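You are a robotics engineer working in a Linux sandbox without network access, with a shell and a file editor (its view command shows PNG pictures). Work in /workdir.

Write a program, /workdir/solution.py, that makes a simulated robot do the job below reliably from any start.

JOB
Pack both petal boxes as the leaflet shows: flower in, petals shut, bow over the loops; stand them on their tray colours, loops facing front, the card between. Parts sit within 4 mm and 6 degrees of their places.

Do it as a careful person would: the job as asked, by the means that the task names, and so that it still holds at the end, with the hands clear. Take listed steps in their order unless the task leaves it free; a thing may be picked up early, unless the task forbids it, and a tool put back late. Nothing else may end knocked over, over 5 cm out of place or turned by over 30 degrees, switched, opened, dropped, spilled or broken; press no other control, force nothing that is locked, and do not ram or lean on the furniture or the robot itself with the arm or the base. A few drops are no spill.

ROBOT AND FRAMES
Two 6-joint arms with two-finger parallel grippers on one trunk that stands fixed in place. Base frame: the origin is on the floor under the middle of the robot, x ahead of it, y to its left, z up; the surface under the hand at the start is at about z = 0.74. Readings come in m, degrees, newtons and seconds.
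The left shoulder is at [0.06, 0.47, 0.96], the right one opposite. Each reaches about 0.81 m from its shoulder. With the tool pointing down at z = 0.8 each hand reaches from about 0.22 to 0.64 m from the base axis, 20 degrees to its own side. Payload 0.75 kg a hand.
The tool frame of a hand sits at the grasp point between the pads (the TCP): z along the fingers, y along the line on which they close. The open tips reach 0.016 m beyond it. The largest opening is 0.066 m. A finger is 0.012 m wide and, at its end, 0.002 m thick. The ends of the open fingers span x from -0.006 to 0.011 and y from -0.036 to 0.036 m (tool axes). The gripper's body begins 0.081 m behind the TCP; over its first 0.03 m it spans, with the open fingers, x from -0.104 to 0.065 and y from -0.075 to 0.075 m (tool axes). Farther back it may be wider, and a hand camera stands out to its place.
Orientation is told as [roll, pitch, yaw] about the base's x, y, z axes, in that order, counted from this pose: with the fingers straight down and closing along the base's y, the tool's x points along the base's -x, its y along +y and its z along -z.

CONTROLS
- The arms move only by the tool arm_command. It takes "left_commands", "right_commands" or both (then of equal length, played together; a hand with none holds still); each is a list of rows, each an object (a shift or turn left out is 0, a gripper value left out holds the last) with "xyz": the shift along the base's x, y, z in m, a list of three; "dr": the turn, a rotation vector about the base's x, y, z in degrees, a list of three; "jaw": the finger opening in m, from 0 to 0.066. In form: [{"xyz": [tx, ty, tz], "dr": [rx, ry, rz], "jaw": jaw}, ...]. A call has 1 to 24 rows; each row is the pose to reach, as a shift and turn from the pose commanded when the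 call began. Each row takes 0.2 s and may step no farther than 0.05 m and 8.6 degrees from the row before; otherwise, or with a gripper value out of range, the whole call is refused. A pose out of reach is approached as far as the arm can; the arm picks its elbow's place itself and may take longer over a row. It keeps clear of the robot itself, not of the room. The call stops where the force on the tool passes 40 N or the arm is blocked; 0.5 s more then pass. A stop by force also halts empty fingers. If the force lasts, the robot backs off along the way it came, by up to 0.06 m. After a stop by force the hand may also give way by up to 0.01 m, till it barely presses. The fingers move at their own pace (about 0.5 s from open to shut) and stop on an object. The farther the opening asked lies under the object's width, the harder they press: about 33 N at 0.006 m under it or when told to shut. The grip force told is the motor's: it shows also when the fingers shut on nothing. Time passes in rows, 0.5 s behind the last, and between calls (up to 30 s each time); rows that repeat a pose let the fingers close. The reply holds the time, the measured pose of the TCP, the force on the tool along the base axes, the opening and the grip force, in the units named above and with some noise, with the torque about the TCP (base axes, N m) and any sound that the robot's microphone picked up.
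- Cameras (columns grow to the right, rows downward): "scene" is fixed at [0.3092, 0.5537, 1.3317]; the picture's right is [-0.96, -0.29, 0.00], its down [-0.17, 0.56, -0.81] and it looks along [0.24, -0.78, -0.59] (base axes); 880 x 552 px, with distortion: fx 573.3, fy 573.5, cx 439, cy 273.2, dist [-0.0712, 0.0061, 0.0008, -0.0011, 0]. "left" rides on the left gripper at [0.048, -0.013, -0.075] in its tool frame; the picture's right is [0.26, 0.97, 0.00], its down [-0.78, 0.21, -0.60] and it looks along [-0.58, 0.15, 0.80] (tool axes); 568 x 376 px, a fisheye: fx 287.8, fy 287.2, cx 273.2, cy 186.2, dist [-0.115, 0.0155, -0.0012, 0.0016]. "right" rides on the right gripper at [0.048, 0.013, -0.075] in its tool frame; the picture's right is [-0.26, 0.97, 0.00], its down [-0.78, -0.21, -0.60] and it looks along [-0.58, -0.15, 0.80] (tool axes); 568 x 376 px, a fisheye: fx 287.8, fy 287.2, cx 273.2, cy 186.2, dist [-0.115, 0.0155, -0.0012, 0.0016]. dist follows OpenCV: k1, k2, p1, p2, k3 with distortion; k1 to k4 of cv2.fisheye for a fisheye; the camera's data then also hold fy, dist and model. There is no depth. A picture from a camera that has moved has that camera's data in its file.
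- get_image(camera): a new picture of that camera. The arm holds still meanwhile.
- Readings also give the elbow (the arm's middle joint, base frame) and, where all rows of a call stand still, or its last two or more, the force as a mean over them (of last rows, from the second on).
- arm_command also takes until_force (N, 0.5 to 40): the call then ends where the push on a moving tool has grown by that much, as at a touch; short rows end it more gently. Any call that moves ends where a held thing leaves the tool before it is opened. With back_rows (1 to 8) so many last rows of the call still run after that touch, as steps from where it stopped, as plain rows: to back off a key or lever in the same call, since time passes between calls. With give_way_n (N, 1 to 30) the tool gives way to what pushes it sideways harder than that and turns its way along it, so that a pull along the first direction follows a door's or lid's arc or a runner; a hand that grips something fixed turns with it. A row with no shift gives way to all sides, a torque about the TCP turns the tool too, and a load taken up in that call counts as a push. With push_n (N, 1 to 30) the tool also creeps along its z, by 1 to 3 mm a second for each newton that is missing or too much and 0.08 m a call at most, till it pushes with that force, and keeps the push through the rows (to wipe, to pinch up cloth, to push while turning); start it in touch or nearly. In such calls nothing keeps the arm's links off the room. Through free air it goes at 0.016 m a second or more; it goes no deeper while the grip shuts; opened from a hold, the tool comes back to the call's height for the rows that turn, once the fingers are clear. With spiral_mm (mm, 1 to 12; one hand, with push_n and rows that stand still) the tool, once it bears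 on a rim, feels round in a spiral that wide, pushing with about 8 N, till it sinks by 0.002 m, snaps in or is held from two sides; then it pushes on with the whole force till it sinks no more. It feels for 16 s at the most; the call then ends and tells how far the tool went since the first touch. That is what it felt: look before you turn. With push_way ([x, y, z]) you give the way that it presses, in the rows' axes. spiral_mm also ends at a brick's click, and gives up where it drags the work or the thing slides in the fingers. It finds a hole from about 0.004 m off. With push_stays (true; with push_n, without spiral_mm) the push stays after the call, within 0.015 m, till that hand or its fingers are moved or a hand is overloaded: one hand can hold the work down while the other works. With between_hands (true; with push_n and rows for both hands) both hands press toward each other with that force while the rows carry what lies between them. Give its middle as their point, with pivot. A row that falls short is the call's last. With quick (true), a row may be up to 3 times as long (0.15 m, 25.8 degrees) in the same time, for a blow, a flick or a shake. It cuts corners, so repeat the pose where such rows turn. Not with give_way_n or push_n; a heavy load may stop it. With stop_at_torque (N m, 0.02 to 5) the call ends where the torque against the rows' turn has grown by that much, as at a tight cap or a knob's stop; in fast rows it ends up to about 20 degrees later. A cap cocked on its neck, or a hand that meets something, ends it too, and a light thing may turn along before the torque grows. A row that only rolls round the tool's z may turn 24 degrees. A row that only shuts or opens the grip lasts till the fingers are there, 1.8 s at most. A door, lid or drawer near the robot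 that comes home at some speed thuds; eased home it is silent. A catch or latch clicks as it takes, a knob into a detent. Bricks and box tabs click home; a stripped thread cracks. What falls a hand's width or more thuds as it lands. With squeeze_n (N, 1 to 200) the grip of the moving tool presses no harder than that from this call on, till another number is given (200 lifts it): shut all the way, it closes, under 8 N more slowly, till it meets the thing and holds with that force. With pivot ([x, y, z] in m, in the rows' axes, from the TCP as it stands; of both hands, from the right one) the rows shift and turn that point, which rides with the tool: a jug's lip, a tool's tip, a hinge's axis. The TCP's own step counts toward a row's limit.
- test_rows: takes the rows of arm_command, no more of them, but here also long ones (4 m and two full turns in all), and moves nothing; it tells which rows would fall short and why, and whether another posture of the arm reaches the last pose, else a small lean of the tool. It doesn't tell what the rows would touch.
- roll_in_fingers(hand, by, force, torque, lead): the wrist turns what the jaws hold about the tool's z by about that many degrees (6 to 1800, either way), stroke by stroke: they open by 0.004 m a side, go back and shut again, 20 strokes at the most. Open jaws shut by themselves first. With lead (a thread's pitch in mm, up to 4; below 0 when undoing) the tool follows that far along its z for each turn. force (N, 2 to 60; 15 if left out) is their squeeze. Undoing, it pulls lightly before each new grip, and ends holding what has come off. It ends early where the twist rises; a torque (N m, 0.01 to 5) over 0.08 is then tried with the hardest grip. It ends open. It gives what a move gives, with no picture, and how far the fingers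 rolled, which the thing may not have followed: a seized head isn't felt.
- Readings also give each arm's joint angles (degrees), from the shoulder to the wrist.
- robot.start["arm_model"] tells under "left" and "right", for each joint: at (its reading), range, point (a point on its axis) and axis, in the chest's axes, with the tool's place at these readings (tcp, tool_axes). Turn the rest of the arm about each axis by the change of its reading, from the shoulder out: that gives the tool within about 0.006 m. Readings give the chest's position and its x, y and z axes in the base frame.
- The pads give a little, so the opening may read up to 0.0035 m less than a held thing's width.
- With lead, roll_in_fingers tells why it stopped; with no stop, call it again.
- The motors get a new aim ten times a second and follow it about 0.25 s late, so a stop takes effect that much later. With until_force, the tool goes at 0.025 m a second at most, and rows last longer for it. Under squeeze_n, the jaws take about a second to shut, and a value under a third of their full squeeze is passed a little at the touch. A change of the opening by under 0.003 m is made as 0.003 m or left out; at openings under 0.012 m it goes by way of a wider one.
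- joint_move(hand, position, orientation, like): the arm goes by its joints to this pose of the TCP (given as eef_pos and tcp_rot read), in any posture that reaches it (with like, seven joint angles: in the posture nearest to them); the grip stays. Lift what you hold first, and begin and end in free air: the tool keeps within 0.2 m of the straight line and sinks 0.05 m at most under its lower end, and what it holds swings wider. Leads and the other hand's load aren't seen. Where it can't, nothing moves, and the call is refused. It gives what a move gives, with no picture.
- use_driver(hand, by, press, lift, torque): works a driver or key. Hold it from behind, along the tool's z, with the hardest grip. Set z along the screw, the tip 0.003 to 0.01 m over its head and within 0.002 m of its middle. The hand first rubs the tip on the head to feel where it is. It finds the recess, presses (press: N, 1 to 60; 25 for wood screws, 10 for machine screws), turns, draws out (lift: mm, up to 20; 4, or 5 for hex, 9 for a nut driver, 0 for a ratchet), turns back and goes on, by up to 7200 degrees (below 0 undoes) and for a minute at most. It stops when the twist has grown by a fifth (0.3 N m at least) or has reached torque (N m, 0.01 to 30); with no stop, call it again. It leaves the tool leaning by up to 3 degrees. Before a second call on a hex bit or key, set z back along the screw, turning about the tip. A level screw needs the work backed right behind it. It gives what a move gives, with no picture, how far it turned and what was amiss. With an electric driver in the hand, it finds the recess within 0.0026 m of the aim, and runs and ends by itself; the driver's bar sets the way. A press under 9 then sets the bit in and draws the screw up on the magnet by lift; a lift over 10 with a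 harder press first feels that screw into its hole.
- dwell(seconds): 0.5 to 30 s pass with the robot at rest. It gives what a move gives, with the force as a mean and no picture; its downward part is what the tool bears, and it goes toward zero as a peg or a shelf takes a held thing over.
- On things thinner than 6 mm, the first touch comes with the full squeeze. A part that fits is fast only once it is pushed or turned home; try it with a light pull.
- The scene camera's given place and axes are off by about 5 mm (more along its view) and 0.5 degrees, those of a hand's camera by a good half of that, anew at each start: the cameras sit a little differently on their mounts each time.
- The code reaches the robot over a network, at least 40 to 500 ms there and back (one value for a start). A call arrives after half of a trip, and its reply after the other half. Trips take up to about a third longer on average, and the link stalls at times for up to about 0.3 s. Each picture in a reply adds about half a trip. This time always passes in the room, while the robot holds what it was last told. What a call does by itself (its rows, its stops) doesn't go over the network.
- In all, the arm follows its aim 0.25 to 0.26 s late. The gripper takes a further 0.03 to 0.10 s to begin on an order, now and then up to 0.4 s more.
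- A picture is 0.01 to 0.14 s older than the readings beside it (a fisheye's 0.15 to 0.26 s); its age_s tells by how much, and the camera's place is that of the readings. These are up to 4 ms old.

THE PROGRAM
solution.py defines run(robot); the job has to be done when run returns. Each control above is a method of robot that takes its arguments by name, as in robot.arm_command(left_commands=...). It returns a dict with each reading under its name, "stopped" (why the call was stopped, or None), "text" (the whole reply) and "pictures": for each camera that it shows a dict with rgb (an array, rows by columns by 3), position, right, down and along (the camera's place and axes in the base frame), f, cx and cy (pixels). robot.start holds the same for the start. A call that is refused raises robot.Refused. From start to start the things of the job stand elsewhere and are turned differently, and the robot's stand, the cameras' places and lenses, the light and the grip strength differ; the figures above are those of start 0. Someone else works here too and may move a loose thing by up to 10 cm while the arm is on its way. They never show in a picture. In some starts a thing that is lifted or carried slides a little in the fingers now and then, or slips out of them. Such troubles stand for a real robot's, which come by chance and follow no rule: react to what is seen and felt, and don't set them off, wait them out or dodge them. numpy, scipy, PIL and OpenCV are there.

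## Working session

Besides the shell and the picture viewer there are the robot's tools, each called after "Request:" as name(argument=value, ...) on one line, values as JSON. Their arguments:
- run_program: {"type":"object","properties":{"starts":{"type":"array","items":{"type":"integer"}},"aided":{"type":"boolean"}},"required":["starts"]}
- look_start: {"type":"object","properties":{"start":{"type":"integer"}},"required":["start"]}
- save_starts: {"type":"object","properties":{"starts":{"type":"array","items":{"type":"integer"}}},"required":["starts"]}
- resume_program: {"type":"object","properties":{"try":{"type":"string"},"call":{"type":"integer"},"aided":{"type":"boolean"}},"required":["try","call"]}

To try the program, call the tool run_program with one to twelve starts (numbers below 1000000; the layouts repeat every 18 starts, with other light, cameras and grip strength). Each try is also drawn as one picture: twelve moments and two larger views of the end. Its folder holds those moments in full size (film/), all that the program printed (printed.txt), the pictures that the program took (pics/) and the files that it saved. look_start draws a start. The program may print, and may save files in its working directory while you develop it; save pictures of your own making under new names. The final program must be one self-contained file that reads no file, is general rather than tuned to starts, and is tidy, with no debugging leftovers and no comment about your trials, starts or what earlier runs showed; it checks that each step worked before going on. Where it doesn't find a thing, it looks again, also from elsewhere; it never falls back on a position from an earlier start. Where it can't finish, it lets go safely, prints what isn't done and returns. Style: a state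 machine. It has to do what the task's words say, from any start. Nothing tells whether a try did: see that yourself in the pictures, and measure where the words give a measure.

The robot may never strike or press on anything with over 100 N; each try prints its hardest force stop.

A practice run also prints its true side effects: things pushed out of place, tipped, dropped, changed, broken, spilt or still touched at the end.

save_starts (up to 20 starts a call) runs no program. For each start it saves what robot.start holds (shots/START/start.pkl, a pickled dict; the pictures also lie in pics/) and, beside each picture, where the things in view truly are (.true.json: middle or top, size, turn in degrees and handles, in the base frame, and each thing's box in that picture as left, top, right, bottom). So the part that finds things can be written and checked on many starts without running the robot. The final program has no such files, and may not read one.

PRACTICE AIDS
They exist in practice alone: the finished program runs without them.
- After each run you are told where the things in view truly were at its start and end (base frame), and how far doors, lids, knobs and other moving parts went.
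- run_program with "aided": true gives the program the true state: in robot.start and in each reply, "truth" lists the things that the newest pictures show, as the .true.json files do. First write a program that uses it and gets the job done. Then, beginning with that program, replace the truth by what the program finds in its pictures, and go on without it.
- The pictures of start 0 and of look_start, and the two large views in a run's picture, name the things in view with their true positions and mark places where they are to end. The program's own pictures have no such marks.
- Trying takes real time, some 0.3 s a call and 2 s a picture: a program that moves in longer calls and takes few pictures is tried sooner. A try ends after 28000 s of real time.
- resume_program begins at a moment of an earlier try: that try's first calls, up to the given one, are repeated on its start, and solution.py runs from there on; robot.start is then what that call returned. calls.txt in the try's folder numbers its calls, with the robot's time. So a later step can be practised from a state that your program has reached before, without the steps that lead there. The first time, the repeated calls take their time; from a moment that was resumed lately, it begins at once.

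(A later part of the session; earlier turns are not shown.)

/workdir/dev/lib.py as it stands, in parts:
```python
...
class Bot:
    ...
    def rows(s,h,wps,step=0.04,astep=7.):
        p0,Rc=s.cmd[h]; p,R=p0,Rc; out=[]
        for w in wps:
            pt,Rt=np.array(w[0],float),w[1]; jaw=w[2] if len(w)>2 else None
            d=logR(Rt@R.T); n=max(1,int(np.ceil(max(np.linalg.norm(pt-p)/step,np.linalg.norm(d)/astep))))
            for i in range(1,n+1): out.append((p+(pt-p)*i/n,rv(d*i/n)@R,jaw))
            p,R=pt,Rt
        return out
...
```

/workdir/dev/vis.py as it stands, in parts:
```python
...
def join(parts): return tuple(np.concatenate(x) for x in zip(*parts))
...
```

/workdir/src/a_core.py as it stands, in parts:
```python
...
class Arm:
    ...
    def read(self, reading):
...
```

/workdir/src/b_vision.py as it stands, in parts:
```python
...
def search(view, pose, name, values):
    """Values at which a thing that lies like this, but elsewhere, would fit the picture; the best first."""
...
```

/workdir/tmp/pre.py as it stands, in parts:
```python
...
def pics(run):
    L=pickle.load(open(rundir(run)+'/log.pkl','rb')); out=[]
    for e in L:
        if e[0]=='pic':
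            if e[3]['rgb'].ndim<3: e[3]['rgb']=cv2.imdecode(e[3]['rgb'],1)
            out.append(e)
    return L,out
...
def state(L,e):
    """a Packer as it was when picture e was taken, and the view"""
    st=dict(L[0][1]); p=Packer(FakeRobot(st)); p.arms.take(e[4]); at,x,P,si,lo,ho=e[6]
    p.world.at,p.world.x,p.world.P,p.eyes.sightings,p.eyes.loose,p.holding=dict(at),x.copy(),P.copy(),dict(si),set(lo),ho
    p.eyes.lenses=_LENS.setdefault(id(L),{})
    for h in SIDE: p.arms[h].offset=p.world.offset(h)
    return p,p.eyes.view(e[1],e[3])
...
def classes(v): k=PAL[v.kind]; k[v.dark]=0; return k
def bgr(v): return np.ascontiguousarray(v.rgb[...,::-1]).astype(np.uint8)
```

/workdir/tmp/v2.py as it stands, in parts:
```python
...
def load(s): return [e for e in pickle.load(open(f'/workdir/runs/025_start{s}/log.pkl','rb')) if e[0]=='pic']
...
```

```bash
cd /workdir && cat src/d_job.py; cat dev/x.py; cat tmp/pre.py; cat dev/e26.py
```

```text
# ---------------------------------------------------------------- the job

FLOWER_OF = {"green": "rose", "pink": "peony"}
BENCH = np.array([0.33, 0.0, TABLE])     # here both hands can point straight down into the tray
RESTING = 0.016                          # height of an open box's floor as it rests on a pocket's rim


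def from_rectangle(points, where, half):
    """The level distances of points from a rectangle in a frame."""
    return np.linalg.norm(np.maximum(np.abs((points - where[0]) @ where[1])[:, :2] - half, 0), axis=1)


class Packer(Hands):
    def __init__(self, robot):
        super().__init__(robot)
        self.robot = robot
        self.done = set()
        self.tray_home = None

    # ------------------------------------------------------------ looking

    def missing(self, names=THINGS):
        return [name for name in names if self.eyes.sightings[name] < 2]

    def take_in(self, view):
        for name in THINGS:
            if name in self.eyes.loose:
                self.eyes.sight(view, name)
        if self.eyes.sightings["card"] and "card" in self.eyes.loose:
            card = self.world["card"]
            self.holder = np.r_[card[:2], TABLE], Rz(card[3])

    def wake(self):
        start = self.robot.start["pictures"]
        for hand in SIDE:
            self.eyes.find_mount(self.eyes.view(hand, start[hand]))
        self.take_in(self.eyes.view("scene", start["scene"]))
        for hand in SIDE:
            self.arms.jump(hand, postures(hand, *raised(self.rest_pose(hand), 0.025))[0])

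    def survey(self):
        self.take_in(self.eyes.view("scene"))
        for hand, side in SIDE.items():
            for x, y, yaw, tilt in ((0.26, 0.12, 15, 0), (0.38, 0.15, 60, 15), (0.5, 0.28, -15, 0), (0.52, 0.36, 105, 0)):
                self.travel(hand, at_tip([x, -y * side, TABLE + 0.26], pointing(yaw * side, tilt)))
                self.take_in(self.eyes.view(hand))
        if self.missing(("green box", "pink box", "tray", "card")):
            raise Trouble("not found: " + ", ".join(self.missing()))

    # ------------------------------------------------------------ making room

    def bench(self):
        """The tray's frame while it is worked on."""
        return BENCH, Rz(90 * np.sign(wrap(self.world["tray"][3])))

    def lane(self, start, end):
        """Frames along which the tray slides clear of the card's holder."""
        holder = placed(HOLDER, *self.holder)[1]
        lanes = []
        for corner in ((start[0] + end[0]) / 2, np.r_[start[0][0], end[0][1:]], np.r_[end[0][0], start[0][1:]]):
            middle = corner, turn(turn_of(end[1] @ start[1].T) / 2) @ start[1]
            frames = [start] + between(start, middle, 0.012, 2) + between(middle, end, 0.012, 2)
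            lanes.append((min(0.015, *(from_rectangle(holder, where, (0.1325, 0.041)).min() for where in frames)), frames))
        return max(lanes, key=lambda lane: lane[0])[1]

    def room_left(self, points):
        """How far points stay from the places that the tray and the open boxes on it need."""
        lane = [] if "tray fetched" in self.done else self.lane(frame(self.world["tray"]), self.bench())[::2]
        return np.min([from_rectangle(points, self.bench(), half) for half in ((0.19, 0.04), (0.14, 0.075))]
                      + [from_rectangle(points, where, (0.1325, 0.041)) for where in lane], 0)

    def pocket(self, colour, z=0.0):
        p, R = frame(self.world["tray"])
        return p + R @ [POCKET_AT[colour], 0, z]

    def side_of(self, colour):
        """1 where this colour's pocket lies to the left on the bench, -1 to the right."""
        return np.sign(self.bench()[1][1, 0] * POCKET_AT[colour])

    def bow_of(self, colour):
        bows = sorted(("first bow", "second bow"), key=lambda name: -self.world[name][1] * self.side_of(colour))
        return next(name for name in bows if name in self.eyes.loose or not self.eyes.sightings[name])

    def free_spots(self, name, toward, in_lane=False):
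        """Goals on the table for a thing, the cheaper the nearer to a point."""
        kind, now = kind_of(name), self.world[name]
        others = cKDTree(self.obstacles(name)[:, :2])
        own = self.points(name, lying(name)[0])[::7]
        middles = np.array([[x, y, TABLE] for x in np.arange(0.25, 0.56, 0.025) for y in np.arange(-0.425, 0.43, 0.025)])
        away = np.linalg.norm(middles[:, :2] - toward, axis=1)
        goals = []
        for yaw in range(0, 180, 45 if kind == "box" else 180):
            outlines = (middles[:, None] + own @ Rz(yaw).T) * [1, 1, 0]
            apart = others.query(outlines[..., :2])[0].min(1)
            free = (apart > 0.018) & (np.abs(outlines[..., 1]).max(1) < 0.465)
            if in_lane:
                free &= away < np.linalg.norm(now[:2] - toward) - 0.05
            else:
                free &= self.room_left(outlines.reshape(-1, 3)).reshape(len(middles), -1).min(1) > 0.024
            costs = 12 * away + 60 * np.maximum(0, 0.045 - apart)
            turns = (yaw, yaw + 180) if kind == "box" else now[3] + np.arange(0, 360, 45)
            goals += [(cost, (middle, Rz(a))) for cost, middle in zip(costs[free], middles[free]) for a in turns]
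        return goals

    def set_aside(self, name, goals):
        transfer = self.reach_for(name, goals)
        self.close_on(name, transfer)
        self.carry(transfer.goal)
        self.go(transfer.hand, raised(self.pose_for(transfer.goal), 0.001), step=0.01)
        self.let_go([0.005, 0.005, 0.0003, 4, 0.2, 0.2])
        self.lay_flat(name)
        if not self.look(transfer.hand, name):
            self.eyes.sightings[name] = 0
            raise Trouble(f"the {name} is not where it was put")

    def lay_flat(self, name):
        """Believe a thing to lie on the table, about where it is thought to be."""
        values, spread = lying(name)
        values[[0, 1, 3]], spread[:2] = self.world[name][[0, 1, 3]], 0.006
        self.world.put(name, values, spread * np.r_[1, 1, 1, 0.5, 1, 1, [2] * (len(values) - 6)])
        self.eyes.loose.add(name)

    def ways_to_clear(self, blocking, bays):
        """Moves that make way, as (thing, goals, the most it may cost), the most useful first."""
        boxes = [name for name in blocking if kind_of(name) == "box"]
        small = [name for name in bays if kind_of(name) != "box" and self.eyes.sightings[name]]
        for name in boxes:
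            yield name, self.free_spots(name, bays[name]), 6
        for box in boxes:
            for name in small:
                if np.linalg.norm(self.world[name][:2] - bays[box]) < 0.11:
                    yield name, [goal for goal in self.free_spots(name, bays[box] * 1.3)
                                 if np.linalg.norm(goal[1][0][:2] - bays[box]) > 0.135], 12
            yield box, self.free_spots(box, bays[box], in_lane=True), 12
        for name in blocking:
            yield name, self.free_spots(name, bays[name]), np.inf

    def bay(self, colour):
        """About where things wait for the arm that packs this box."""
        return np.array([0.3, 0.3 * self.side_of(colour)])

    def clear(self):
        """Move one of the things that lie in the tray's way."""
        bays = {name: self.bay(colour) for colour, flower in FLOWER_OF.items()
                for name in (colour + " box", flower, self.bow_of(colour))}
        blocking = [name for name in THINGS if name in bays and self.eyes.sightings[name]
                    and self.room_left(self.points(name)).min() < 0.012]
        for name, goals, limit in self.ways_to_clear(blocking, bays):
            transfer = self.plan(name, goals)
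            if transfer and transfer.cost < limit:
                return self.set_aside(name, goals)
        if blocking:
            raise Trouble("cannot clear away: " + ", ".join(blocking))
        if self.missing():
            raise Trouble("not found: " + ", ".join(self.missing()))
        self.done.add("cleared")

    def fetch_tray(self):
        """Open the fingers into the corners of a pocket and slide the tray to the bench."""
        transfer = self.reach_for("tray", [(0, self.bench())])
        hand, start = transfer.hand, frame(self.world["tray"])
        self.tray_home = self.tray_home or start
        self.close_on("tray", transfer)
        self.go(hand, *[self.pose_for(where) for where in self.lane(start, transfer.goal)], free=False)
        self.let_go([0.005, 0.005, 0.0003, 3, 0.2, 0.2])
        self.lay_flat("tray")
        if not self.look(hand, "tray"):
            self.eyes.sightings["tray"] = 0
            raise Trouble("the tray is not where it was slid")
        p, R = frame(self.world["tray"])
        if np.linalg.norm(p - BENCH) > 0.02 or abs(turn_of(R @ transfer.goal[1].T)[2]) > 8:
            raise Trouble("the tray did not come along")
        self.done.add("tray fetched")

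    # ------------------------------------------------------------ packing

    def within_reach(self, name, goals, colour):
        """Hand a thing over by way of the table where no arm takes it to its goal with ease."""
        transfer = self.plan(name, goals, colour + " box")
        if name in self.eyes.loose and (transfer is None or transfer.cost > 7):
            self.set_aside(name, self.free_spots(name, self.bay(colour)))

    def set_out(self, colour):
        """Rest the open box on its pocket, with the loops along the tray."""
        name = colour + " box"

        def goals():
            return [(0, (self.pocket(colour, RESTING), Rz(self.world["tray"][3] + a))) for a in (0, 180)]
        self.within_reach(name, goals(), colour)
        for _ in range(4):
            transfer = self.reach_for(name, goals())
            hand = transfer.hand
            self.close_on(name, transfer)
            self.carry(transfer.goal)
            self.look(hand, "tray")
            goal = min(goals(), key=lambda goal: np.abs(goal[1][1] - transfer.goal[1]).sum())[1]
            self.go(hand, raised(self.pose_for(goal), 0.035), raised(self.pose_for(goal), 0.002), step=0.008)
            self.let_go([0.004, 0.004, 0.001, 4, 3, 3])
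            if name not in self.look(hand, name, "tray"):
                raise Trouble(f"the {name} is not on its pocket")
            box = self.world[name]
            if (np.linalg.norm((box[:3] - self.pocket(colour))[:2]) < 0.003 and np.hypot(*box[4:6]) < 5
                    and abs(wrap(box[3] - self.world["tray"][3], 180)) < 4):
                return self.done.add(colour + " set out")
        raise Trouble(f"the {name} does not sit square on its pocket")

    def flower(self, colour):
        """Stand the flower in the middle of the box."""
        name, box = FLOWER_OF[colour], colour + " box"

        def goals():
            return [(0, (self.world[box][:3] + UP * 0.001, Rz(self.world[name][3] + a))) for a in range(0, 360, 30)]
        self.within_reach(name, goals(), colour)
        for _ in range(4):
            transfer = self.reach_for(name, goals(), box)
            hand = transfer.hand
            self.close_on(name, transfer)
            self.carry(transfer.goal)
            self.check_held()
            self.look(hand, box)
            place = self.pose_for((self.world[box][:3] + UP * 0.002, transfer.goal[1]))
            self.go(hand, raised(place, 0.025), raised(place, 0.025), place, step=0.008)
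            self.let_go([0.003, 0.003, 0.001, 0.1, 0.1, 0.1])
            if len(self.look(hand, box, name)) < 2:
                raise Trouble(f"the {name} does not show in its box")
            if np.linalg.norm((self.world[name] - self.world[box][:6])[:2]) < 0.0025:
                return self.done.add(colour + " flower in")
        raise Trouble(f"the {name} does not stand in the middle of its box")


# ---- development harness
import pickle,traceback,time,sys
np.set_printoptions(precision=2,suppress=True,linewidth=200)
LOG=[]; TRUTH={}
TN={'green box':'green favour box','pink box':'pink favour box','tray':'wooden favour tray','rose':'yellow wax rose','peony':'purple wax peony','card':'greeting card'}
def _truth(r):
    bows=[t for t in r.get('truth',[]) or [] if t['name']=='ribbon bow']
    for t in r.get('truth',[]) or []:
        if t['name']!='ribbon bow': TRUTH[t['name']]=t
    if len(bows)==2: TRUTH['bow0'],TRUTH['bow1']=bows
    elif bows:
        t=bows[0]; ks=[k for k in TRUTH if k.startswith('bow')]; d=[np.linalg.norm(np.array(TRUTH[k]['centre'])-t['centre']) for k in ks]
        TRUTH[ks[int(np.argmin(d))] if len(ks)==2 or (d and min(d)<0.01) else 'bow%d'%len(ks)]=t
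class Spy:
    def __init__(s,robot):
        s.r=robot; s.start=robot.start; s.Refused=robot.Refused; s.last=robot.start; s.n=0; _truth(robot.start); s.p=None
        LOG.append(('start',{k:v for k,v in robot.start.items() if k!='text'}))
    def __getattr__(s,name):
        f=getattr(s.r,name)
        def call(**kw):
            r=f(**kw); s.n+=1; _truth(r)
            if name=='get_image':
                pic=dict(r['pictures'][kw['camera']]); pic['rgb']=cv2.imencode('.jpg',pic['rgb'],[1,97,cv2.IMWRITE_JPEG_SAMPLING_FACTOR,cv2.IMWRITE_JPEG_SAMPLING_FACTOR_444])[1]
                w=s.p.world; LOG.append(('pic',kw['camera'],'c%d %s'%(s.n,sys._getframe(2).f_code.co_name),pic,{k:v for k,v in s.last.items() if k not in('pictures','text','truth')},dict(TRUTH),(dict(w.at),w.x.copy(),w.P.copy(),dict(s.p.eyes.sightings),set(s.p.eyes.loose),s.p.holding)))
            elif 'left_eef_pos' in r:
                s.last=r; LOG.append(('move',{k:v for k,v in r.items() if k not in('pictures','text')},name,kw,s.n))
                extra={k:v for k,v in r.items() if k not in s.start and 'allow a turn' not in k and 'mean force' not in k and k not in('truth','stopped')}
                if extra or r['stopped']: note('  call',s.n,'stopped',r['stopped'],extra)
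            return r
        return call
def note(*a): print(*a,file=open('notes.txt','a'))
def tru(n,near=None):
    ts=[t for k,t in TRUTH.items() if k==TN.get(n) or n.endswith('bow') and k.startswith('bow')]
    return None if not ts else ts[0] if near is None else min(ts,key=lambda t:np.linalg.norm(near[:2]-t['centre'][:2]))
def petals(col):
    x=TRUTH[col+' favour box']; out=[None]*4
    for n in ('left','right','front loop','back loop'):
        t=TRUTH.get(f'{col} box {n} petal')
        if t: out[int(round((heading(np.subtract(t['pivot'],x['centre']))-x['yaw'])/90))%4]=t['now']
    return out
def tinfo(n,v):
    t=tru(n,v)
    if t is None: return ''
    return 'true %s yaw %.1f tilt %.1f %s'%(np.round(np.multiply(t['centre'],1e3)).astype(int),t['yaw'],t.get('tilt',0),petals(n.split()[0]) if 'box' in n else '')
def watch(p):
    spy=p.robot; spy.p=p; acc=p.eyes.accept; fit=p.world.fit
    def fit2(view,name,start,reaches):
        f=fit(view,name,start,reaches); v=f.x[p.world.at[name]]
        if sys._getframe(2).f_code.co_name!='take_in' and sys._getframe(3).f_code.co_name!='take_in':
            note(f'  c{spy.n} {view.camera[0]} {name}: fit {f.fitting*100:.0f} sight {f.in_sight*100:.0f} sur {f.surprise:.0f}',np.round(np.r_[v[:3]*1e3,v[3:]],1),tinfo(name,v))
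        return f
    p.world.fit=fit2
def dump(p,tag):
    d={k:v for k,v in p.__dict__.items() if k not in('robot','arms','eyes','world','last_view')}
    pickle.dump((d,p.world.at,p.world.x,p.world.P,p.eyes.sightings,p.eyes.loose,p.eyes.wood,{h:(a.command,a.learnt) for h,a in p.arms.arm.items()},dict(TRUTH),p.robot.n),open('s%d.pkl'%p.robot.n,'wb'))
    note('== call',p.robot.n,'t %.0f'%p.robot.last['time_s'],tag)
def undump(p,fn):
    d,p.world.at,p.world.x,p.world.P,p.eyes.sightings,p.eyes.loose,p.eyes.wood,A,T,p.robot.n=pickle.load(open(fn,'rb')); p.__dict__.update(d)
    TRUTH.update(T)
    for h in A: p.arms[h].command,p.arms[h].learnt=A[h]; p.arms[h].offset=p.world.offset(h)
def run(robot):
    p=Packer(Spy(robot)); watch(p)
    try: main(p)
    except Exception: note(traceback.format_exc()); print(traceback.format_exc()[-400:])
    finally: pickle.dump(LOG,open('log.pkl','wb'))
import sys,pickle,time,glob; sys.path.insert(0,'/workdir/dev')
for _f in sorted(glob.glob('/workdir/src/*.py')): exec(compile(open(_f).read(),_f,'exec'))
np.set_printoptions(precision=2,suppress=True,linewidth=200)
from sheet import sheet,rundir
TN={'green box':'green favour box','pink box':'pink favour box','tray':'wooden favour tray','rose':'yellow wax rose','peony':'purple wax peony','card':'greeting card'}
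def tru(T,n,near):
    ts=[t for k,t in T.items() if k==TN.get(n) or n.endswith('bow') and k.startswith('bow')]
    return min(ts,key=lambda t:np.linalg.norm(near[:2]-t['centre'][:2])) if ts else None
def terr(T,n,v):
    t=tru(T,n,v)
    if t is None: return '?'
    e=(v[:2]-t['centre'][:2])*1e3
    return '%.0f,%.0f'%tuple(e)+('' if n in FLOWERS else '/%.0f'%wrap(v[3]-t['yaw'],180))
class FakeRobot:
    def __init__(s,start): s.start=start
def crop(v,n,val,pose,size=240,pad=1.35):
    shapes=looks_of(n,val,pose[0]); uv=np.vstack([v.lens.project(s[1],pose) for s in shapes.values()]); c=(uv.min(0)+uv.max(0))/2; r=max(np.ptp(uv,axis=0).max()/2*pad,8); k=size/2/r
    M=np.array([[k,0,size/2-k*c[0]],[0,k,size/2-k*c[1]]]); im=cv2.warpAffine(np.ascontiguousarray(v.rgb[...,::-1]).astype(np.uint8),M,(size,size),flags=cv2.INTER_CUBIC)
    for s in shapes.values():
        m=cv2.warpAffine(v.draw(s[0],pose,4),np.array([[k/4,0,M[0,2]-k*.375],[0,k/4,M[1,2]-k*.375]]),(size,size))>127
        cv2.drawContours(im,cv2.findContours(m.astype(np.uint8),cv2.RETR_LIST,cv2.CHAIN_APPROX_NONE)[0],-1,(0,0,255),1)
    return im
def pics(run):
    L=pickle.load(open(rundir(run)+'/log.pkl','rb')); out=[]
    for e in L:
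        if e[0]=='pic':
            if e[3]['rgb'].ndim<3: e[3]['rgb']=cv2.imdecode(e[3]['rgb'],1)
            out.append(e)
    return L,out
_LENS={}
def state(L,e):
    """a Packer as it was when picture e was taken, and the view"""
    st=dict(L[0][1]); p=Packer(FakeRobot(st)); p.arms.take(e[4]); at,x,P,si,lo,ho=e[6]
    p.world.at,p.world.x,p.world.P,p.eyes.sightings,p.eyes.loose,p.holding=dict(at),x.copy(),P.copy(),dict(si),set(lo),ho
    p.eyes.lenses=_LENS.setdefault(id(L),{})
    for h in SIDE: p.arms[h].offset=p.world.offset(h)
    return p,p.eyes.view(e[1],e[3])
PAL=np.array([(90,140,190),(150,230,150),(200,170,250),(40,110,20),(110,30,200),(160,30,110),(0,220,230),(0,200,0),(220,220,220)],np.uint8)
def classes(v): k=PAL[v.kind]; k[v.dark]=0; return k
def bgr(v): return np.ascontiguousarray(v.rgb[...,::-1]).astype(np.uint8)
def main(p):
    p.wake(); p.survey(); note({n:(p.eyes.sightings[n],np.round((p.world[n][:2]-tru(n,p.world[n])['centre'][:2])*1e3)) for n in THINGS if tru(n)},p.world['left'],p.world['right']); dump(p,'surveyed')
    for _ in range(10):
        if 'cleared' not in p.done: p.clear(); dump(p,'clear')
    p.fetch_tray(); dump(p,'tray')
    for h,s in SIDE.items():
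        p.travel(h,at_tip(BENCH+UP*.09,pointing(90*s,10))); p.look(h,'tray')
    c='green'
    p.set_out(c); dump(p,'set out'); p.flower(c); dump(p,'flower')
```

View /workdir/start0/pics/000_scene.png

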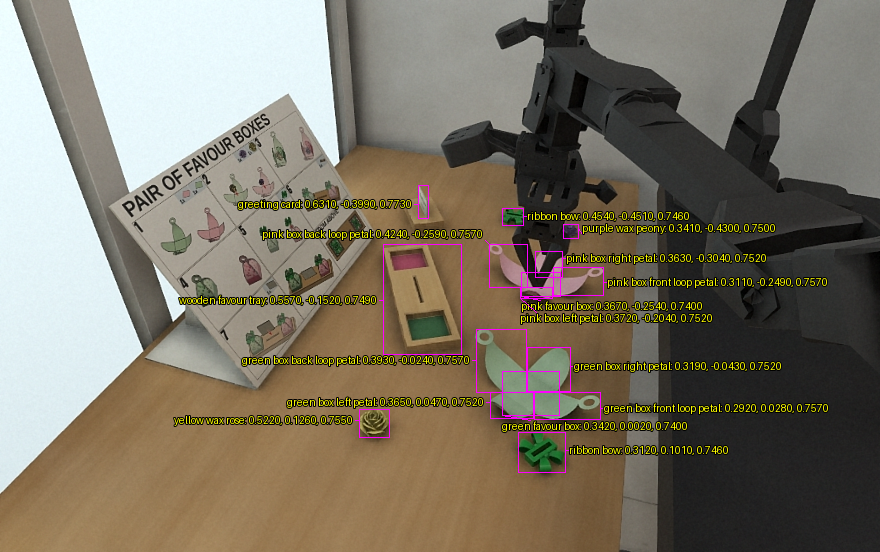

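```bash
cd /workdir && cat dev/e27.py; python3 - <<'E'
import pickle
R=pickle.load(open('runs/027_start9/rows.pkl','rb'))
print(len(R)); 
for r in R[:3]: print(r[:5], r[5], {k:v for k,v in r[6].items() if k not in('pictures',)} if isinstance(r[6],dict) else r[6])
E
```

```text
def main(p):
    p.wake(); h='left'; out=[]
    for y in (-.1,0,.1,.2,.3,.45):
        for toward,tilt,roll in ((0,0,0),(0,0,170),(0,0,90),(0,15,90),(0,30,0),(0,30,90),(-45,30,0)):
            for z in (.76,.9):
                if z>.8 and (tilt,roll) not in ((0,0),(30,0)): continue
                R=pointing(toward,tilt,roll); p0,R0=p.arms[h].command; xs=np.arange(.38,.15,-.01)
                rows=[{'xyz':(at_tip([x,y,z],R)[0]-p0).tolist(),'dr':turn_of(R@R0.T).tolist()} for x in xs]
                r=p.robot.r.test_rows(left_commands=rows); out.append((y,toward,tilt,roll,z,xs,r))
    pickle.dump(out,open('rows.pkl','wb'))
60
(-0.1, 0, 0, 0, 0.76) [0.38 0.37 0.36 0.35 0.34 0.33 0.32 0.31 0.3  0.29 0.28 0.27 0.26 0.25
 0.24 0.23 0.22 0.21 0.2  0.19 0.18 0.17 0.16] {'stopped': None, 'text': 'left hand would fall short: row 1, 2, 3, 4, 5, 6, 7, 8, 9, 10, 11, 12, 13, 20, 21, 22, 23 (row 1: joint 2 at its end (1 is at the shoulder); short by 0.06 m and 0.0 degrees; no clear posture reaches the last pose from here)', 'left hand would fall short': 'row 1, 2, 3, 4, 5, 6, 7, 8, 9, 10, 11, 12, 13, 20, 21, 22, 23 (row 1: joint 2 at its end (1 is at the shoulder); short by 0.06 m and 0.0 degrees; no clear posture reaches the last pose from here)'}
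(-0.1, 0, 0, 0, 0.9) [0.38 0.37 0.36 0.35 0.34 0.33 0.32 0.31 0.3  0.29 0.28 0.27 0.26 0.25
 0.24 0.23 0.22 0.21 0.2  0.19 0.18 0.17 0.16] {'stopped': None, 'text': 'left hand would fall short: row 1, 2, 3, 4, 5, 6, 7, 8, 9, 10, 11, 12, 13, 14, 15, 16, 17, 18 (row 1: the arm is stretched; short by 0.077 m and 0.0 degrees; another posture of the arm reaches the last pose)', 'left hand would fall short': 'row 1, 2, 3, 4, 5, 6, 7, 8, 9, 10, 11, 12, 13, 14, 15, 16, 17, 18 (row 1: the arm is stretched; short by 0.077 m and 0.0 degrees; another posture of the arm reaches the last pose)'}
(-0.1, 0, 0, 170, 0.76) [0.38 0.37 0.36 0.35 0.34 0.33 0.32 0.31 0.3  0.29 0.28 0.27 0.26 0.25
 0.24 0.23 0.22 0.21 0.2  0.19 0.18 0.17 0.16] {'stopped': None, 'text': 'left hand would fall short: row 1, 2, 3, 4, 5, 6, 7, 8, 9, 10, 11, 12, 13, 14, 15, 16, 17, 18, 19, 20, 21, 22, 23 (row 1: joint 6 at its end (1 is at the shoulder); short by 0.172 m and 49.0 degrees; no clear posture reaches the last pose from here)', 'left hand would fall short': 'row 1, 2, 3, 4, 5, 6, 7, 8, 9, 10, 11, 12, 13, 14, 15, 16, 17, 18, 19, 20, 21, 22, 23 (row 1: joint 6 at its end (1 is at the shoulder); short by 0.172 m and 49.0 degrees; no clear posture reaches the last pose from here)'}
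```

```bash
cd /workdir && python3 - <<'E'
import pickle,re
R=pickle.load(open('runs/027_start9/rows.pkl','rb'))
for y,tw,ti,ro,z,xs,r in R:
    t=r.get('left hand would fall short','')
    rows=[int(a) for a in re.findall(r'\d+',t.split('(')[0])]
    s=''.join('x' if i+1 in rows else '.' for i in range(len(xs)))
    why=re.search(r'\(row \d+: ([^;(]*)',t)
    print(f'{y:5.2f} {tw:4d} {ti:3d} {ro:4d} {z:.2f} {s} {why.group(1)[:28] if why else ""}')
E
grep -n "body" runs/026_start15/notes.txt | head; tail -12 runs/026_start15/notes.txt
```

```text
-0.10    0   0    0 0.76 xxxxxxxxxxxxx......xxxx joint 2 at its end 
-0.10    0   0    0 0.90 xxxxxxxxxxxxxxxxxx..... the arm is stretched
-0.10    0   0  170 0.76 xxxxxxxxxxxxxxxxxxxxxxx joint 6 at its end 
-0.10    0   0   90 0.76 xxxxxxxxxxxx...xxxxxxxx joint 2 at its end 
-0.10    0  15   90 0.76 xxxxxx.....xxxxxxxxxxxx joint 2 at its end 
-0.10    0  30    0 0.76 xxxx.......xxxxxxxxxxxx joint 2 at its end 
-0.10    0  30    0 0.90 xxxxx.................. the arm is stretched
-0.10    0  30   90 0.76 xx......xxxxxxxxxxxxxxx joint 2 at its end 
-0.10  -45  30    0 0.76 ............xxxxxxxxxxx the arm would meet the robot
-0.10  -45  30    0 0.90 ....................... 
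 0.00    0   0    0 0.76 ...................xxxx the arm would meet the robot
 0.00    0   0    0 0.90 ....................... 
 0.00    0   0  170 0.76 xxxxxxxxxxxxxxxxxxxxxxx joint 6 at its end 
 0.00    0   0   90 0.76 ...............xxxxxxxx the arm would meet the robot
 0.00    0  15   90 0.76 ...........xxxxxxxxxxxx the arm would meet the robot
 0.00    0  30    0 0.76 ...........xxxxxxxxxxxx the arm would meet the robot
 0.00    0  30    0 0.90 ....................... 
 0.00    0  30   90 0.76 xxxxxxxxxxxxxxxxxxxxxxx joint 6 at its end 
 0.00  -45  30    0 0.76 ............xxxxxxxxxxx the arm would meet the robot
 0.00  -45  30    0 0.90 ....................... 
 0.10    0   0    0 0.76 ...................xxxx the arm would meet the robot
 0.10    0   0    0 0.90 ....................... 
 0.10    0   0  170 0.76 xxxxxxxxxxxxxxxxxxxxxxx joint 6 at its end 
 0.10    0   0   90 0.76 ...............xxxxxxxx the arm would meet the robot
 0.10    0  15   90 0.76 ...........xxxxxxxxxxxx the arm would meet the robot
 0.10    0  30    0 0.76 ...........xxxxxxxxxxxx the arm would meet the robot
 0.10    0  30    0 0.90 ....................... 
 0.10    0  30   90 0.76 xxxxxxxxxxxxxxxxxxxxxxx joint 6 at its end 
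 0.10  -45  30    0 0.76 ............xxxxxxxxxxx the arm would meet the robot
 0.10  -45  30    0 0.90 ....................... 
 0.20    0   0    0 0.76 ...................xxxx the arm would meet the robot
 0.20    0   0    0 0.90 ....................... 
 0.20    0   0  170 0.76 xxxxxxxxxxxxxxxxxxxxxxx joint 6 at its end 
 0.20    0   0   90 0.76 ...............xxxxxxxx the arm would meet the robot
 0.20    0  15   90 0.76 ...........xxxxxxxxxxxx the arm would meet the robot
 0.20    0  30    0 0.76 ...........xxxxxxxxxxxx the arm would meet the robot
 0.20    0  30    0 0.90 ....................... 
 0.20    0  30   90 0.76 xxxxxxxxxxxxxxxxxxxxxxx joint 6 at its end 
 0.20  -45  30    0 0.76 xx....xxxxxxxxxxxxxxxxx the arm can't take that pose
 0.20  -45  30    0 0.90 ....................... 
 0.30    0   0    0 0.76 ...................xxxx the arm would meet the robot
 0.30    0   0    0 0.90 ....................... 
 0.30    0   0  170 0.76 xxxxxxxxxxxxxxxxxxxxxxx joint 6 at its end 
 0.30    0   0   90 0.76 ...............xxxxxxxx the arm would meet the robot
 0.30    0  15   90 0.76 ...........xxxxxxxxxxxx the arm would meet the robot
 0.30    0  30    0 0.76 ...........xxxxxxxxxxxx the arm would meet the robot
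 0.30    0  30    0 0.90 ....................... 
 0.30    0  30   90 0.76 xxxxxxxxxxxxxxxxxxxxxxx joint 6 at its end 
 0.30  -45  30    0 0.76 ............xxxxxxxxxxx the arm would meet the robot
 0.30  -45  30    0 0.90 ....................... 
 0.45    0   0    0 0.76 ................xxxxxxx the arm would meet the robot
 0.45    0   0    0 0.90 ......................x the arm would meet the robot
 0.45    0   0  170 0.76 ...........xxxxxxxxxxxx the arm would meet the robot
 0.45    0   0   90 0.76 ..............xxxxxxxxx the arm would meet the robot
 0.45    0  15   90 0.76 ...........xxxxxxxxxxxx the arm would meet the robot
 0.45    0  30    0 0.76 xxxxxxxxxxxxxxxxxxxxxxx the arm can't take that pose
 0.45    0  30    0 0.90 ...................xxxx the arm would meet the robot
 0.45    0  30   90 0.76 xxxxxxxxxxxxxxxxxxxxxxx the arm can't take that pose
 0.45  -45  30    0 0.76 ............xxxxxxxxxxx the arm would meet the robot
 0.45  -45  30    0 0.90 ...................xxxx the arm would meet the robot
4:  call 25 stopped None {'left hand out of reach, approached as far as the arm can': "row 4 (row 4: the arm would meet the robot's body; short by 0.008 m and 0.0 degrees)"}
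    return self.set_aside(name, goals)
           ~~~~~~~~~~~~~~^^^^^^^^^^^^^
  File "solution.py", line 1245, in set_aside
    self.close_on(name, transfer)
    ~~~~~~~~~~~~~^^^^^^^^^^^^^^^^
  File "solution.py", line 1080, in close_on
    self.go(hand, transfer.pick, step=0.008)
    ~~~~~~~^^^^^^^^^^^^^^^^^^^^^^^^^^^^^^^^^
  File "solution.py", line 977, in go
    raise Trouble(f"the {hand} hand was stopped: {stop}")
<run_path>.Trouble: the left hand was stopped: left hand out of reach, approached as far as the arm can
```

```bash
cd /workdir && cat dev/sheet.py; cat runs/026_start9/notes.txt | tail -20; cat > tmp/u1.py <<'E'
exec(open('/workdir/tmp/pre.py').read())
L,ps=pics('26:9')
print([(i,e[1],e[2]) for i,e in enumerate(ps)])
p,v=state(L,ps[-1])
im=np.hstack([bgr(v),classes(v)])
cv2.imwrite('tmp/s.png',cv2.resize(im,None,fx=1.5,fy=1.5))
E
python3 tmp/u1.py
```

```text
import sys,cv2,pickle,numpy as np,glob
def sheet(ims,cols,fn='/workdir/tmp/s.png',scale=1.0):
    h=max(i.shape[0] for i in ims); w=max(i.shape[1] for i in ims)
    rows=(len(ims)+cols-1)//cols
    g=np.zeros((rows*h,cols*w,3),np.uint8)
    for k,i in enumerate(ims):
        g[k//cols*h:k//cols*h+i.shape[0],k%cols*w:k%cols*w+i.shape[1]]=i
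    if scale!=1: g=cv2.resize(g,None,fx=scale,fy=scale,interpolation=cv2.INTER_CUBIC if scale>1 else cv2.INTER_AREA)
    cv2.imwrite(fn,g)
def rundir(a):
    n,_,s=a.partition(':')
    return sorted(glob.glob(f'/workdir/runs/{int(n):03d}_start{s or "*"}'))[0]
if __name__=='__main__':
    L=[e for e in pickle.load(open(rundir(sys.argv[1])+'/log.pkl','rb')) if e[0]=='pic']
    idx=eval(sys.argv[2]); cols=int(sys.argv[3]); sc=float(sys.argv[4]) if len(sys.argv)>4 else 1
    ims=[]
    for i in idx:
        if i>=len(L): break
        im=L[i][3]['rgb']; im=np.ascontiguousarray((cv2.imdecode(im,1) if im.ndim<3 else im)[:,:,::-1])
        if im.shape[1]>600 and len(sys.argv)<=5: im=cv2.resize(im,(568,356),interpolation=cv2.INTER_AREA)
        if len(sys.argv)>5:
            x0,y0,x1,y1=eval(sys.argv[5]); im=np.ascontiguousarray(im[y0:y1,x0:x1])
        cv2.putText(im,f'{i} {L[i][2]}',(3,14),0,0.5,(0,255,255),1); ims.append(im)
    sheet(ims,cols,scale=sc); print(len(L))
  c33 l green box: fit 100 sight 92 sur 3 [300.4 303.3 740.  135.   -0.    0.1  71.7  67.7  72.1  73.3] true [299 299 740] yaw 135.0 tilt 0.0 [71.6, 67.3, 71.5, 72.7]
== call 33 t 83 clear
  c36 r pink box: fit 100 sight 99 sur 1 [ 403.7 -222.1  740.1  -80.7   -0.     0.    71.8   72.3   71.7   72.1] true [ 398 -227  740] yaw 99.0 tilt 0.0 [72.1, 72.2, 72.1, 72.2]
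  c46 r pink box: fit 100 sight 98 sur 1 [ 376.1 -275.9  740.  -134.8    0.     0.    71.5   72.9   71.6   69.5] true [ 369 -280  740] yaw 45.0 tilt 0.0 [71.4, 69.2, 71.3, 72.7]
== call 46 t 112 clear
== call 46 t 112 clear
  c49 l tray: fit 100 sight 20 sur 0 [513.8   2.3 739.9 -79.7  -0.1  -0.1] true [510  -4 749] yaw -80.0 tilt 0.0 
Traceback (most recent call last):
  File "solution.py", line 1431, in run
    try: main(p)
         ~~~~^^^
  File "solution.py", line 1438, in main
    p.fetch_tray(); dump(p,'tray')
    ~~~~~~~~~~~~^^
  File "solution.py", line 1298, in fetch_tray
    transfer = self.reach_for("tray", [(0, self.bench())])
  File "solution.py", line 1070, in reach_for
    raise Trouble(f"the {name} is not where it was")
<run_path>.Trouble: the tray is not where it was

[(0, 'scene', 'c3 survey'), (1, 'left', 'c5 survey'), (2, 'left', 'c7 survey'), (3, 'left', 'c9 survey'), (4, 'left', 'c11 survey'), (5, 'right', 'c14 survey'), (6, 'right', 'c16 survey'), (7, 'right', 'c18 survey'), (8, 'right', 'c20 survey'), (9, 'left', 'c23 look'), (10, 'left', 'c33 look'), (11, 'right', 'c36 look'), (12, 'right', 'c46 look'), (13, 'left', 'c49 look')]
```

View /workdir/tmp/s.png

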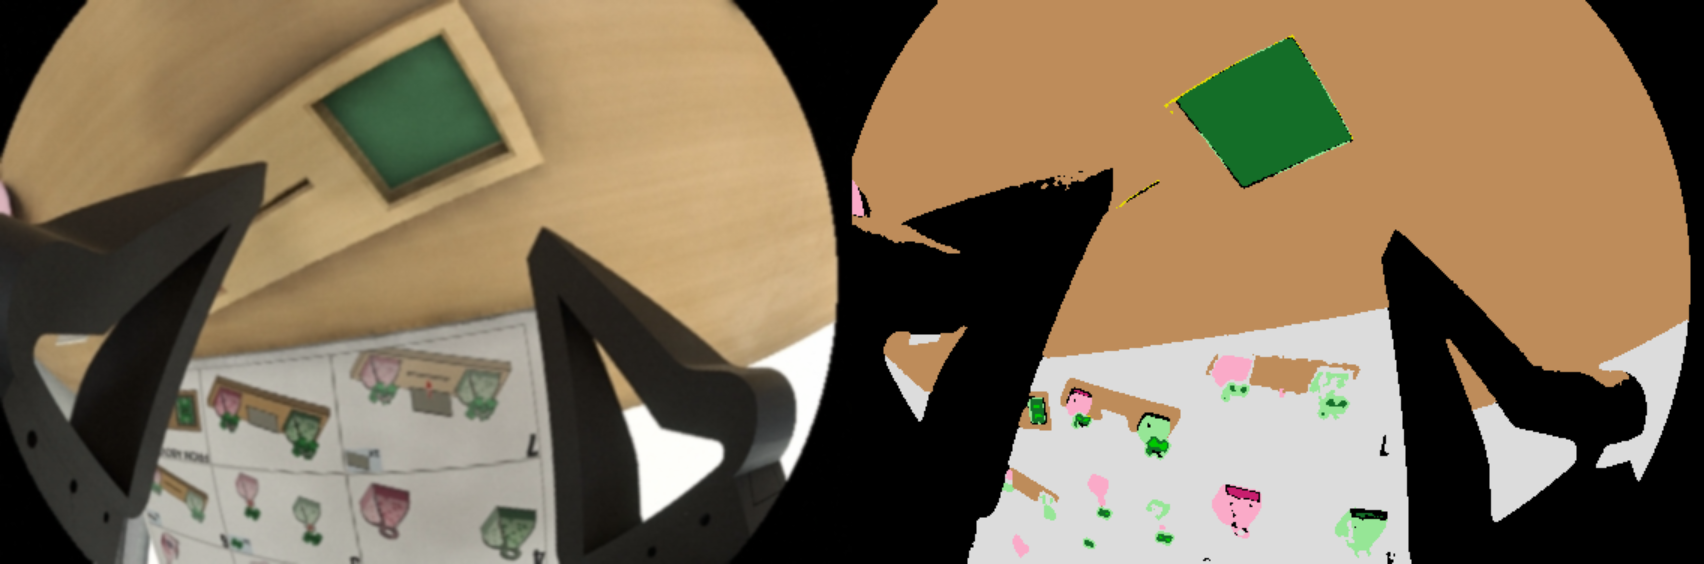

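```bash
cd /workdir && ls dev old; grep -n "def petal_r" -A6 old/x.py; for f in 16 24 20; do echo "--- e$f"; cat dev/e$f.py old/e$f.py 2>/dev/null; done
```

```text
dev:
e1.py
e15.py
e16.py
e17.py
e19.py
e2.py
e20.py
e21.py
e22.py
e23.py
e24.py
e25.py
e26.py
e27.py
e3.py
e4.py
e5.py
e6.py
e7.py
e8.py
e9.py
fitbox.py
geo.py
kin.py
lib.py
sheet.py
vis.py
x.py

old:
a_core.py
b_vision.py
x.py
111:def petal_r(z,th,loop=False):
112-    t=np.linspace(0,1,60)
113-    H,u=(62.9*t,CubicSpline([0,0.15,0.3,0.45,0.6,0.75,0.88,1],[0,-0.8,-0.5,0.8,4,10,18.4,28.9])(t)) if loop else (51.8*t,CubicSpline([0,0.15,0.3,0.45,0.6,0.75,0.88,0.96,1],[0,0,0.3,1,2.6,5.5,9.9,14,16.7])(t))
114-    P=np.array([ppoint(a,b,th) for a,b in zip(u,H)]); return np.interp(z,P[:,2],P[:,0])
--- e16
def main(x):
    undump(x,'/workdir/runs/015_start9/d0.pkl'); A=x.arms; col='green'; h='left'
    x.w.put('tray',ttray(),[.004,.004,1.5]); P=pocket(ttray(),col)
    for R in (pointing(-40,10),pointing(0,20)):
        transit(x,h,look_pose(h,P,R,.2),R); v=x.view(h); x.fit(v,tray_parts(x,v)+[('green box',box_shape,by_colour('green'))],(20,14,10,6,4,3,3))
    print('tray',x.w['tray']-ttray())
    v=x.w['green box']; o,Z=bframe(v); t=x.w['tray']; target=pocket(t,col)+UP*TRAY_TOP
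    k=max((1,3),key=lambda k:-(Z@Rz(90*k))[0,0]); out=v[2]+90*k
    spin=wrap(t[2]-90-out,180)
    tip=o+Rz(out)@ppoint(8.5,44,72); R=bestR(x,h,tip,[pointing(out+180,15,r) for r in(90,-90)])
    transit(x,h,*at_tip(tip-R[:,2]*.09,R)); x.boxes(x.view(h),('green',))
    o,Z=bframe(x.w['green box']); tip=o+Rz(out)@ppoint(9.5,44,72)
    go(x,h,*at_tip(tip-R[:,2]*.025,R),jaw=.02); go(x,h,*at_tip(tip,R),step=.008)
    A.jaw(h,0,squeeze_n=10); go(x,h,*at_tip(tip+UP*.06,R),step=.01)
    R2=Rz(spin)@R; tip2=target+Rz(spin)@(tip-o)
    go(x,h,*at_tip(tip2+UP*.04,R2),step=.02); st(col,'carried'); x.view(h)
    go(x,h,*at_tip(tip2,R2),step=.01); st(col,'set')
    A.jaw(h,.02); go(x,h,*at_tip(tip2-R2[:,2]*.09,R2)); A.jaw(h,OPEN); vv=x.view(h); st(col,'away'); print('true pocket',P,ttray())
    x.w.put('green box',np.r_[target[:2],v[2]+spin,TABLE+.017,[72]*4],[.005,.005,4,1e-3,5,5,5,5]); x.boxes(vv,('green',),(20,14,10,6,4,3,3)); print(x.w['green box'][:4]*[1e3,1e3,1,1e3],target*1e3)
    c=np.array(TRUTH['yellow wax rose']['centre']); R=pointing(-40,0); c[2]=TABLE+.007
    transit(x,h,*at_tip(c+UP*.1,R)); go(x,h,*at_tip(c,R),step=.015); A.jaw(h,0,squeeze_n=6); print('rose',A[h].width)
    o,Z=bframe(x.w['green box']); go(x,h,*at_tip(c+UP*.12,R)); R=pointing(-35,5); go(x,h,*at_tip(o+UP*.1,R)); go(x,h,*at_tip(o+UP*.009,R),step=.015); A.jaw(h,.046)
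    go(x,h,*at_tip(o+UP*.07,R)); x.view(h); st(col,'rose in'); print(TRUTH['yellow wax rose']['centre']); dump(x,'d2.pkl')
    R=pointing(10,4); go(x,h,*at_tip(o+UP*.04,R),jaw=0.0)
    for d in (.031,.028,.026,.024,.022,.020):
        go(x,h,*at_tip(o+UP*d,R),step=.003,free=False); x.view(h); st(col,'push %.3f at %.4f F %s'%(d,(A[h].pose[0]+A[h].pose[1]@TIP-o)[2],A[h].force))
    go(x,h,*at_tip(o+UP*.11,R),step=.01); A.jaw(h,OPEN); x.view(h); x.view('scene'); st(col,'out'); dump(x,'d3.pkl')
--- e24
def main(x):
    undump(x,'/workdir/runs/023_start9/d9.pkl'); A=x.arms; col='green'; L,Rt='left','right'
    tip=tip_of(x,L); R=A[L].pose[1]
    def rep(tag): x.view(Rt); st(col,tag+' tray %s'%ttray())
    for a in (3,5,7,-4,-6):
        go(x,L,*at_tip(tip,Rz(a)@R),free=False); rep('twist %d'%a)
        A.jaw(L,.066,8); rep('   open')
        A.jaw(L,0,squeeze_n=6)
--- e20
def main(x):
    undump(x,'/workdir/runs/019_start9/d6.pkl'); A=x.arms; col='green'; L,Rt='left','right'
    held,R2=pickle.load(open('/workdir/runs/019_start9/h.pkl','rb'))
    o,Z=bframe(x.w['green box']); o=o+[-.001,-.003,0]
    def rep(tag): x.view(Rt); st(col,tag); print('    bow',(tbow(o)-np.r_[tbox(col)[:4],0])*[1e3,1e3,1,1e3,1],'F',A[L].force,'z %.1f'%((A[L].pose[0]+A[L].pose[1]@held-o)[2]*1e3))
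    for z in (.088,.075,.066,.060,.056,.052):
        go(x,L,o+UP*z-R2@held,R2,step=.004,free=False); rep('z %.3f'%z)
    x.view(L); dump(x,'d7.pkl')
    A.jaw(L,.066,3); rep('L open'); go(x,L,o+UP*.12-R2@held,R2); A.jaw(Rt,.066,3); rep('R open'); x.view(L); dump(x,'d8.pkl')
```

```bash
cd /workdir && cat tmp/t5.py; python3 - <<'E'
import pickle,numpy as np
L=pickle.load(open('tmp/lay.pkl','rb'))
for k in sorted(L) if isinstance(L,dict) else range(len(L)):
    T=L[k]; T=T.values() if isinstance(T,dict) else T
    print(k,[(t['name'][:6],np.round(np.array(t['centre'][:2])*100).astype(int).tolist(),round(t['yaw'])) for t in T if t['name'] in('wooden favour tray','greeting card')])
E
```

```text
exec(open('/workdir/tmp/pre.py').read())
LAY=pickle.load(open('tmp/lay.pkl','rb'))
def setup(s):
    st=pickle.load(open(f'shots/{s}/start.pkl','rb')); p=Packer(FakeRobot(st)); T=LAY[s]
    for n in THINGS:
        t=T.get(TN.get(n) or ('bow0' if 'first' in n else 'bow1'))
        if t is None: print('no',n); continue
        v=lying(n)[0]; v[:2]=t['centre'][:2]; v[3]=t['yaw']; p.world.put(n,v,lying(n)[1]); p.eyes.sightings[n]=3
    c=p.world['card']; p.holder=np.r_[c[:2],TABLE],Rz(c[3]); return p
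def desc(tr): R=tr.pick[1]; return f"{tr.hand[0]} {tr.cost:.1f} t{np.degrees(np.arccos(-R[2,2])):.0f}"
PERT=len(sys.argv)>1; rng=np.random.default_rng(int(sys.argv[1]) if PERT else 0)
for s in range(18):
    p=setup(s); out=[]; t0=time.time()
    while PERT:
        n=THINGS[rng.integers(7)]; v=p.world[n]; v[:2]+=Rz(rng.uniform(0,360))[:2,0]*rng.uniform(.04,.1); v[3]+=rng.uniform(-15,15)
        if v[0]>.23 and v[0]<.6 and cKDTree(p.obstacles(n)[:,:2]).query(p.points(n,v)[:,:2])[0].min()>.008: p.world.put(n,v,lying(n)[1]); out.append('['+n+']'); break
    def aside(name,goals):
        tr=p.plan(name,goals); out.append(f"{name[:2]}>({tr.goal[0][0]:.2f},{tr.goal[0][1]:.2f}) {desc(tr)};"); p.expect(name,tr.goal,[.001]*6)
    p.set_aside=aside
    try:
        for _ in range(12):
            if 'cleared' not in p.done: p.clear()
        tr=p.plan('tray',[(0,p.bench())]); out.append('TRAY '+desc(tr)); p.expect('tray',tr.goal,[.001]*6); p.done.add('tray fetched')
        for c in FLOWER_OF:
            n=c+' box'; g=[(0,(p.pocket(c,RESTING),Rz(p.world['tray'][3]+a))) for a in(0,180)]; p.within_reach(n,g,c); tr=p.plan(n,g); out.append(c[0]+'B '+desc(tr)); p.expect(n,tr.goal,[.001]*6)
            f=FLOWER_OF[c]; g=[(0,(p.world[n][:3]+UP*.001,Rz(p.world[f][3]+a))) for a in range(0,360,30)]; p.within_reach(f,g,c); tr=p.plan(f,g); out.append('F '+desc(tr)); p.expect(f,tr.goal,[.001]*6)
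            p.expect(n,(p.pocket(c,.006),Rz(90)),[.001]*6,[1,5,1,5])
        for c in FLOWER_OF:
            f=p.bow_of(c); g=[(0,(p.pocket(c,.064),Rz(a))) for a in(90,270)]; p.within_reach(f,g,c); tr=p.plan(f,g); out.append('W '+desc(tr)); p.expect(f,tr.goal,[.001]*6); p.eyes.loose.discard(f)
        tr=p.plan('card',[(0,(BENCH+UP*.006,Rz(-90)))]); out.append('C '+desc(tr))
    except Exception as e: out.append('FAIL %r'%e)
    if not PERT or 'FAIL' in out[-1] or sum('>' in o for o in out)>6: print(s,' '.join(out),'%.0fs'%(time.time()-t0))
0 [('wooden', [56, -15], -61), ('greeti', [63, -40], -58)]
1 [('wooden', [49, -3], -88), ('greeti', [42, -26], -78)]
2 [('wooden', [49, -3], -90), ('greeti', [48, -26], -110)]
3 [('wooden', [49, -2], -95), ('greeti', [51, -32], -96)]
4 [('wooden', [52, -5], -96), ('greeti', [54, -32], -104)]
5 [('wooden', [49, -2], -86), ('greeti', [48, -28], -95)]
6 [('wooden', [54, -6], -84), ('greeti', [62, -27], -97)]
7 [('wooden', [50, -4], -91), ('greeti', [49, -29], -113)]
8 [('wooden', [56, -6], -94), ('greeti', [52, -28], -76)]
9 [('wooden', [51, 0], -80), ('greeti', [52, -22], -95)]
10 [('wooden', [57, -6], -103), ('greeti', [65, -32], -62)]
11 [('wooden', [50, 1], 76), ('greeti', [52, -31], -90)]
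12 [('wooden', [49, -2], -90), ('greeti', [46, -27], -85)]
13 [('wooden', [47, -5], -81), ('greeti', [43, -26], -92)]
14 [('wooden', [48, -5], -82), ('greeti', [52, -34], -87)]
15 [('wooden', [59, -3], -90), ('greeti', [58, -30], -111)]
16 [('wooden', [58, 2], -82), ('greeti', [66, -30], -116)]
17 [('wooden', [49, -4], -93), ('greeti', [49, -32], -98)]
```

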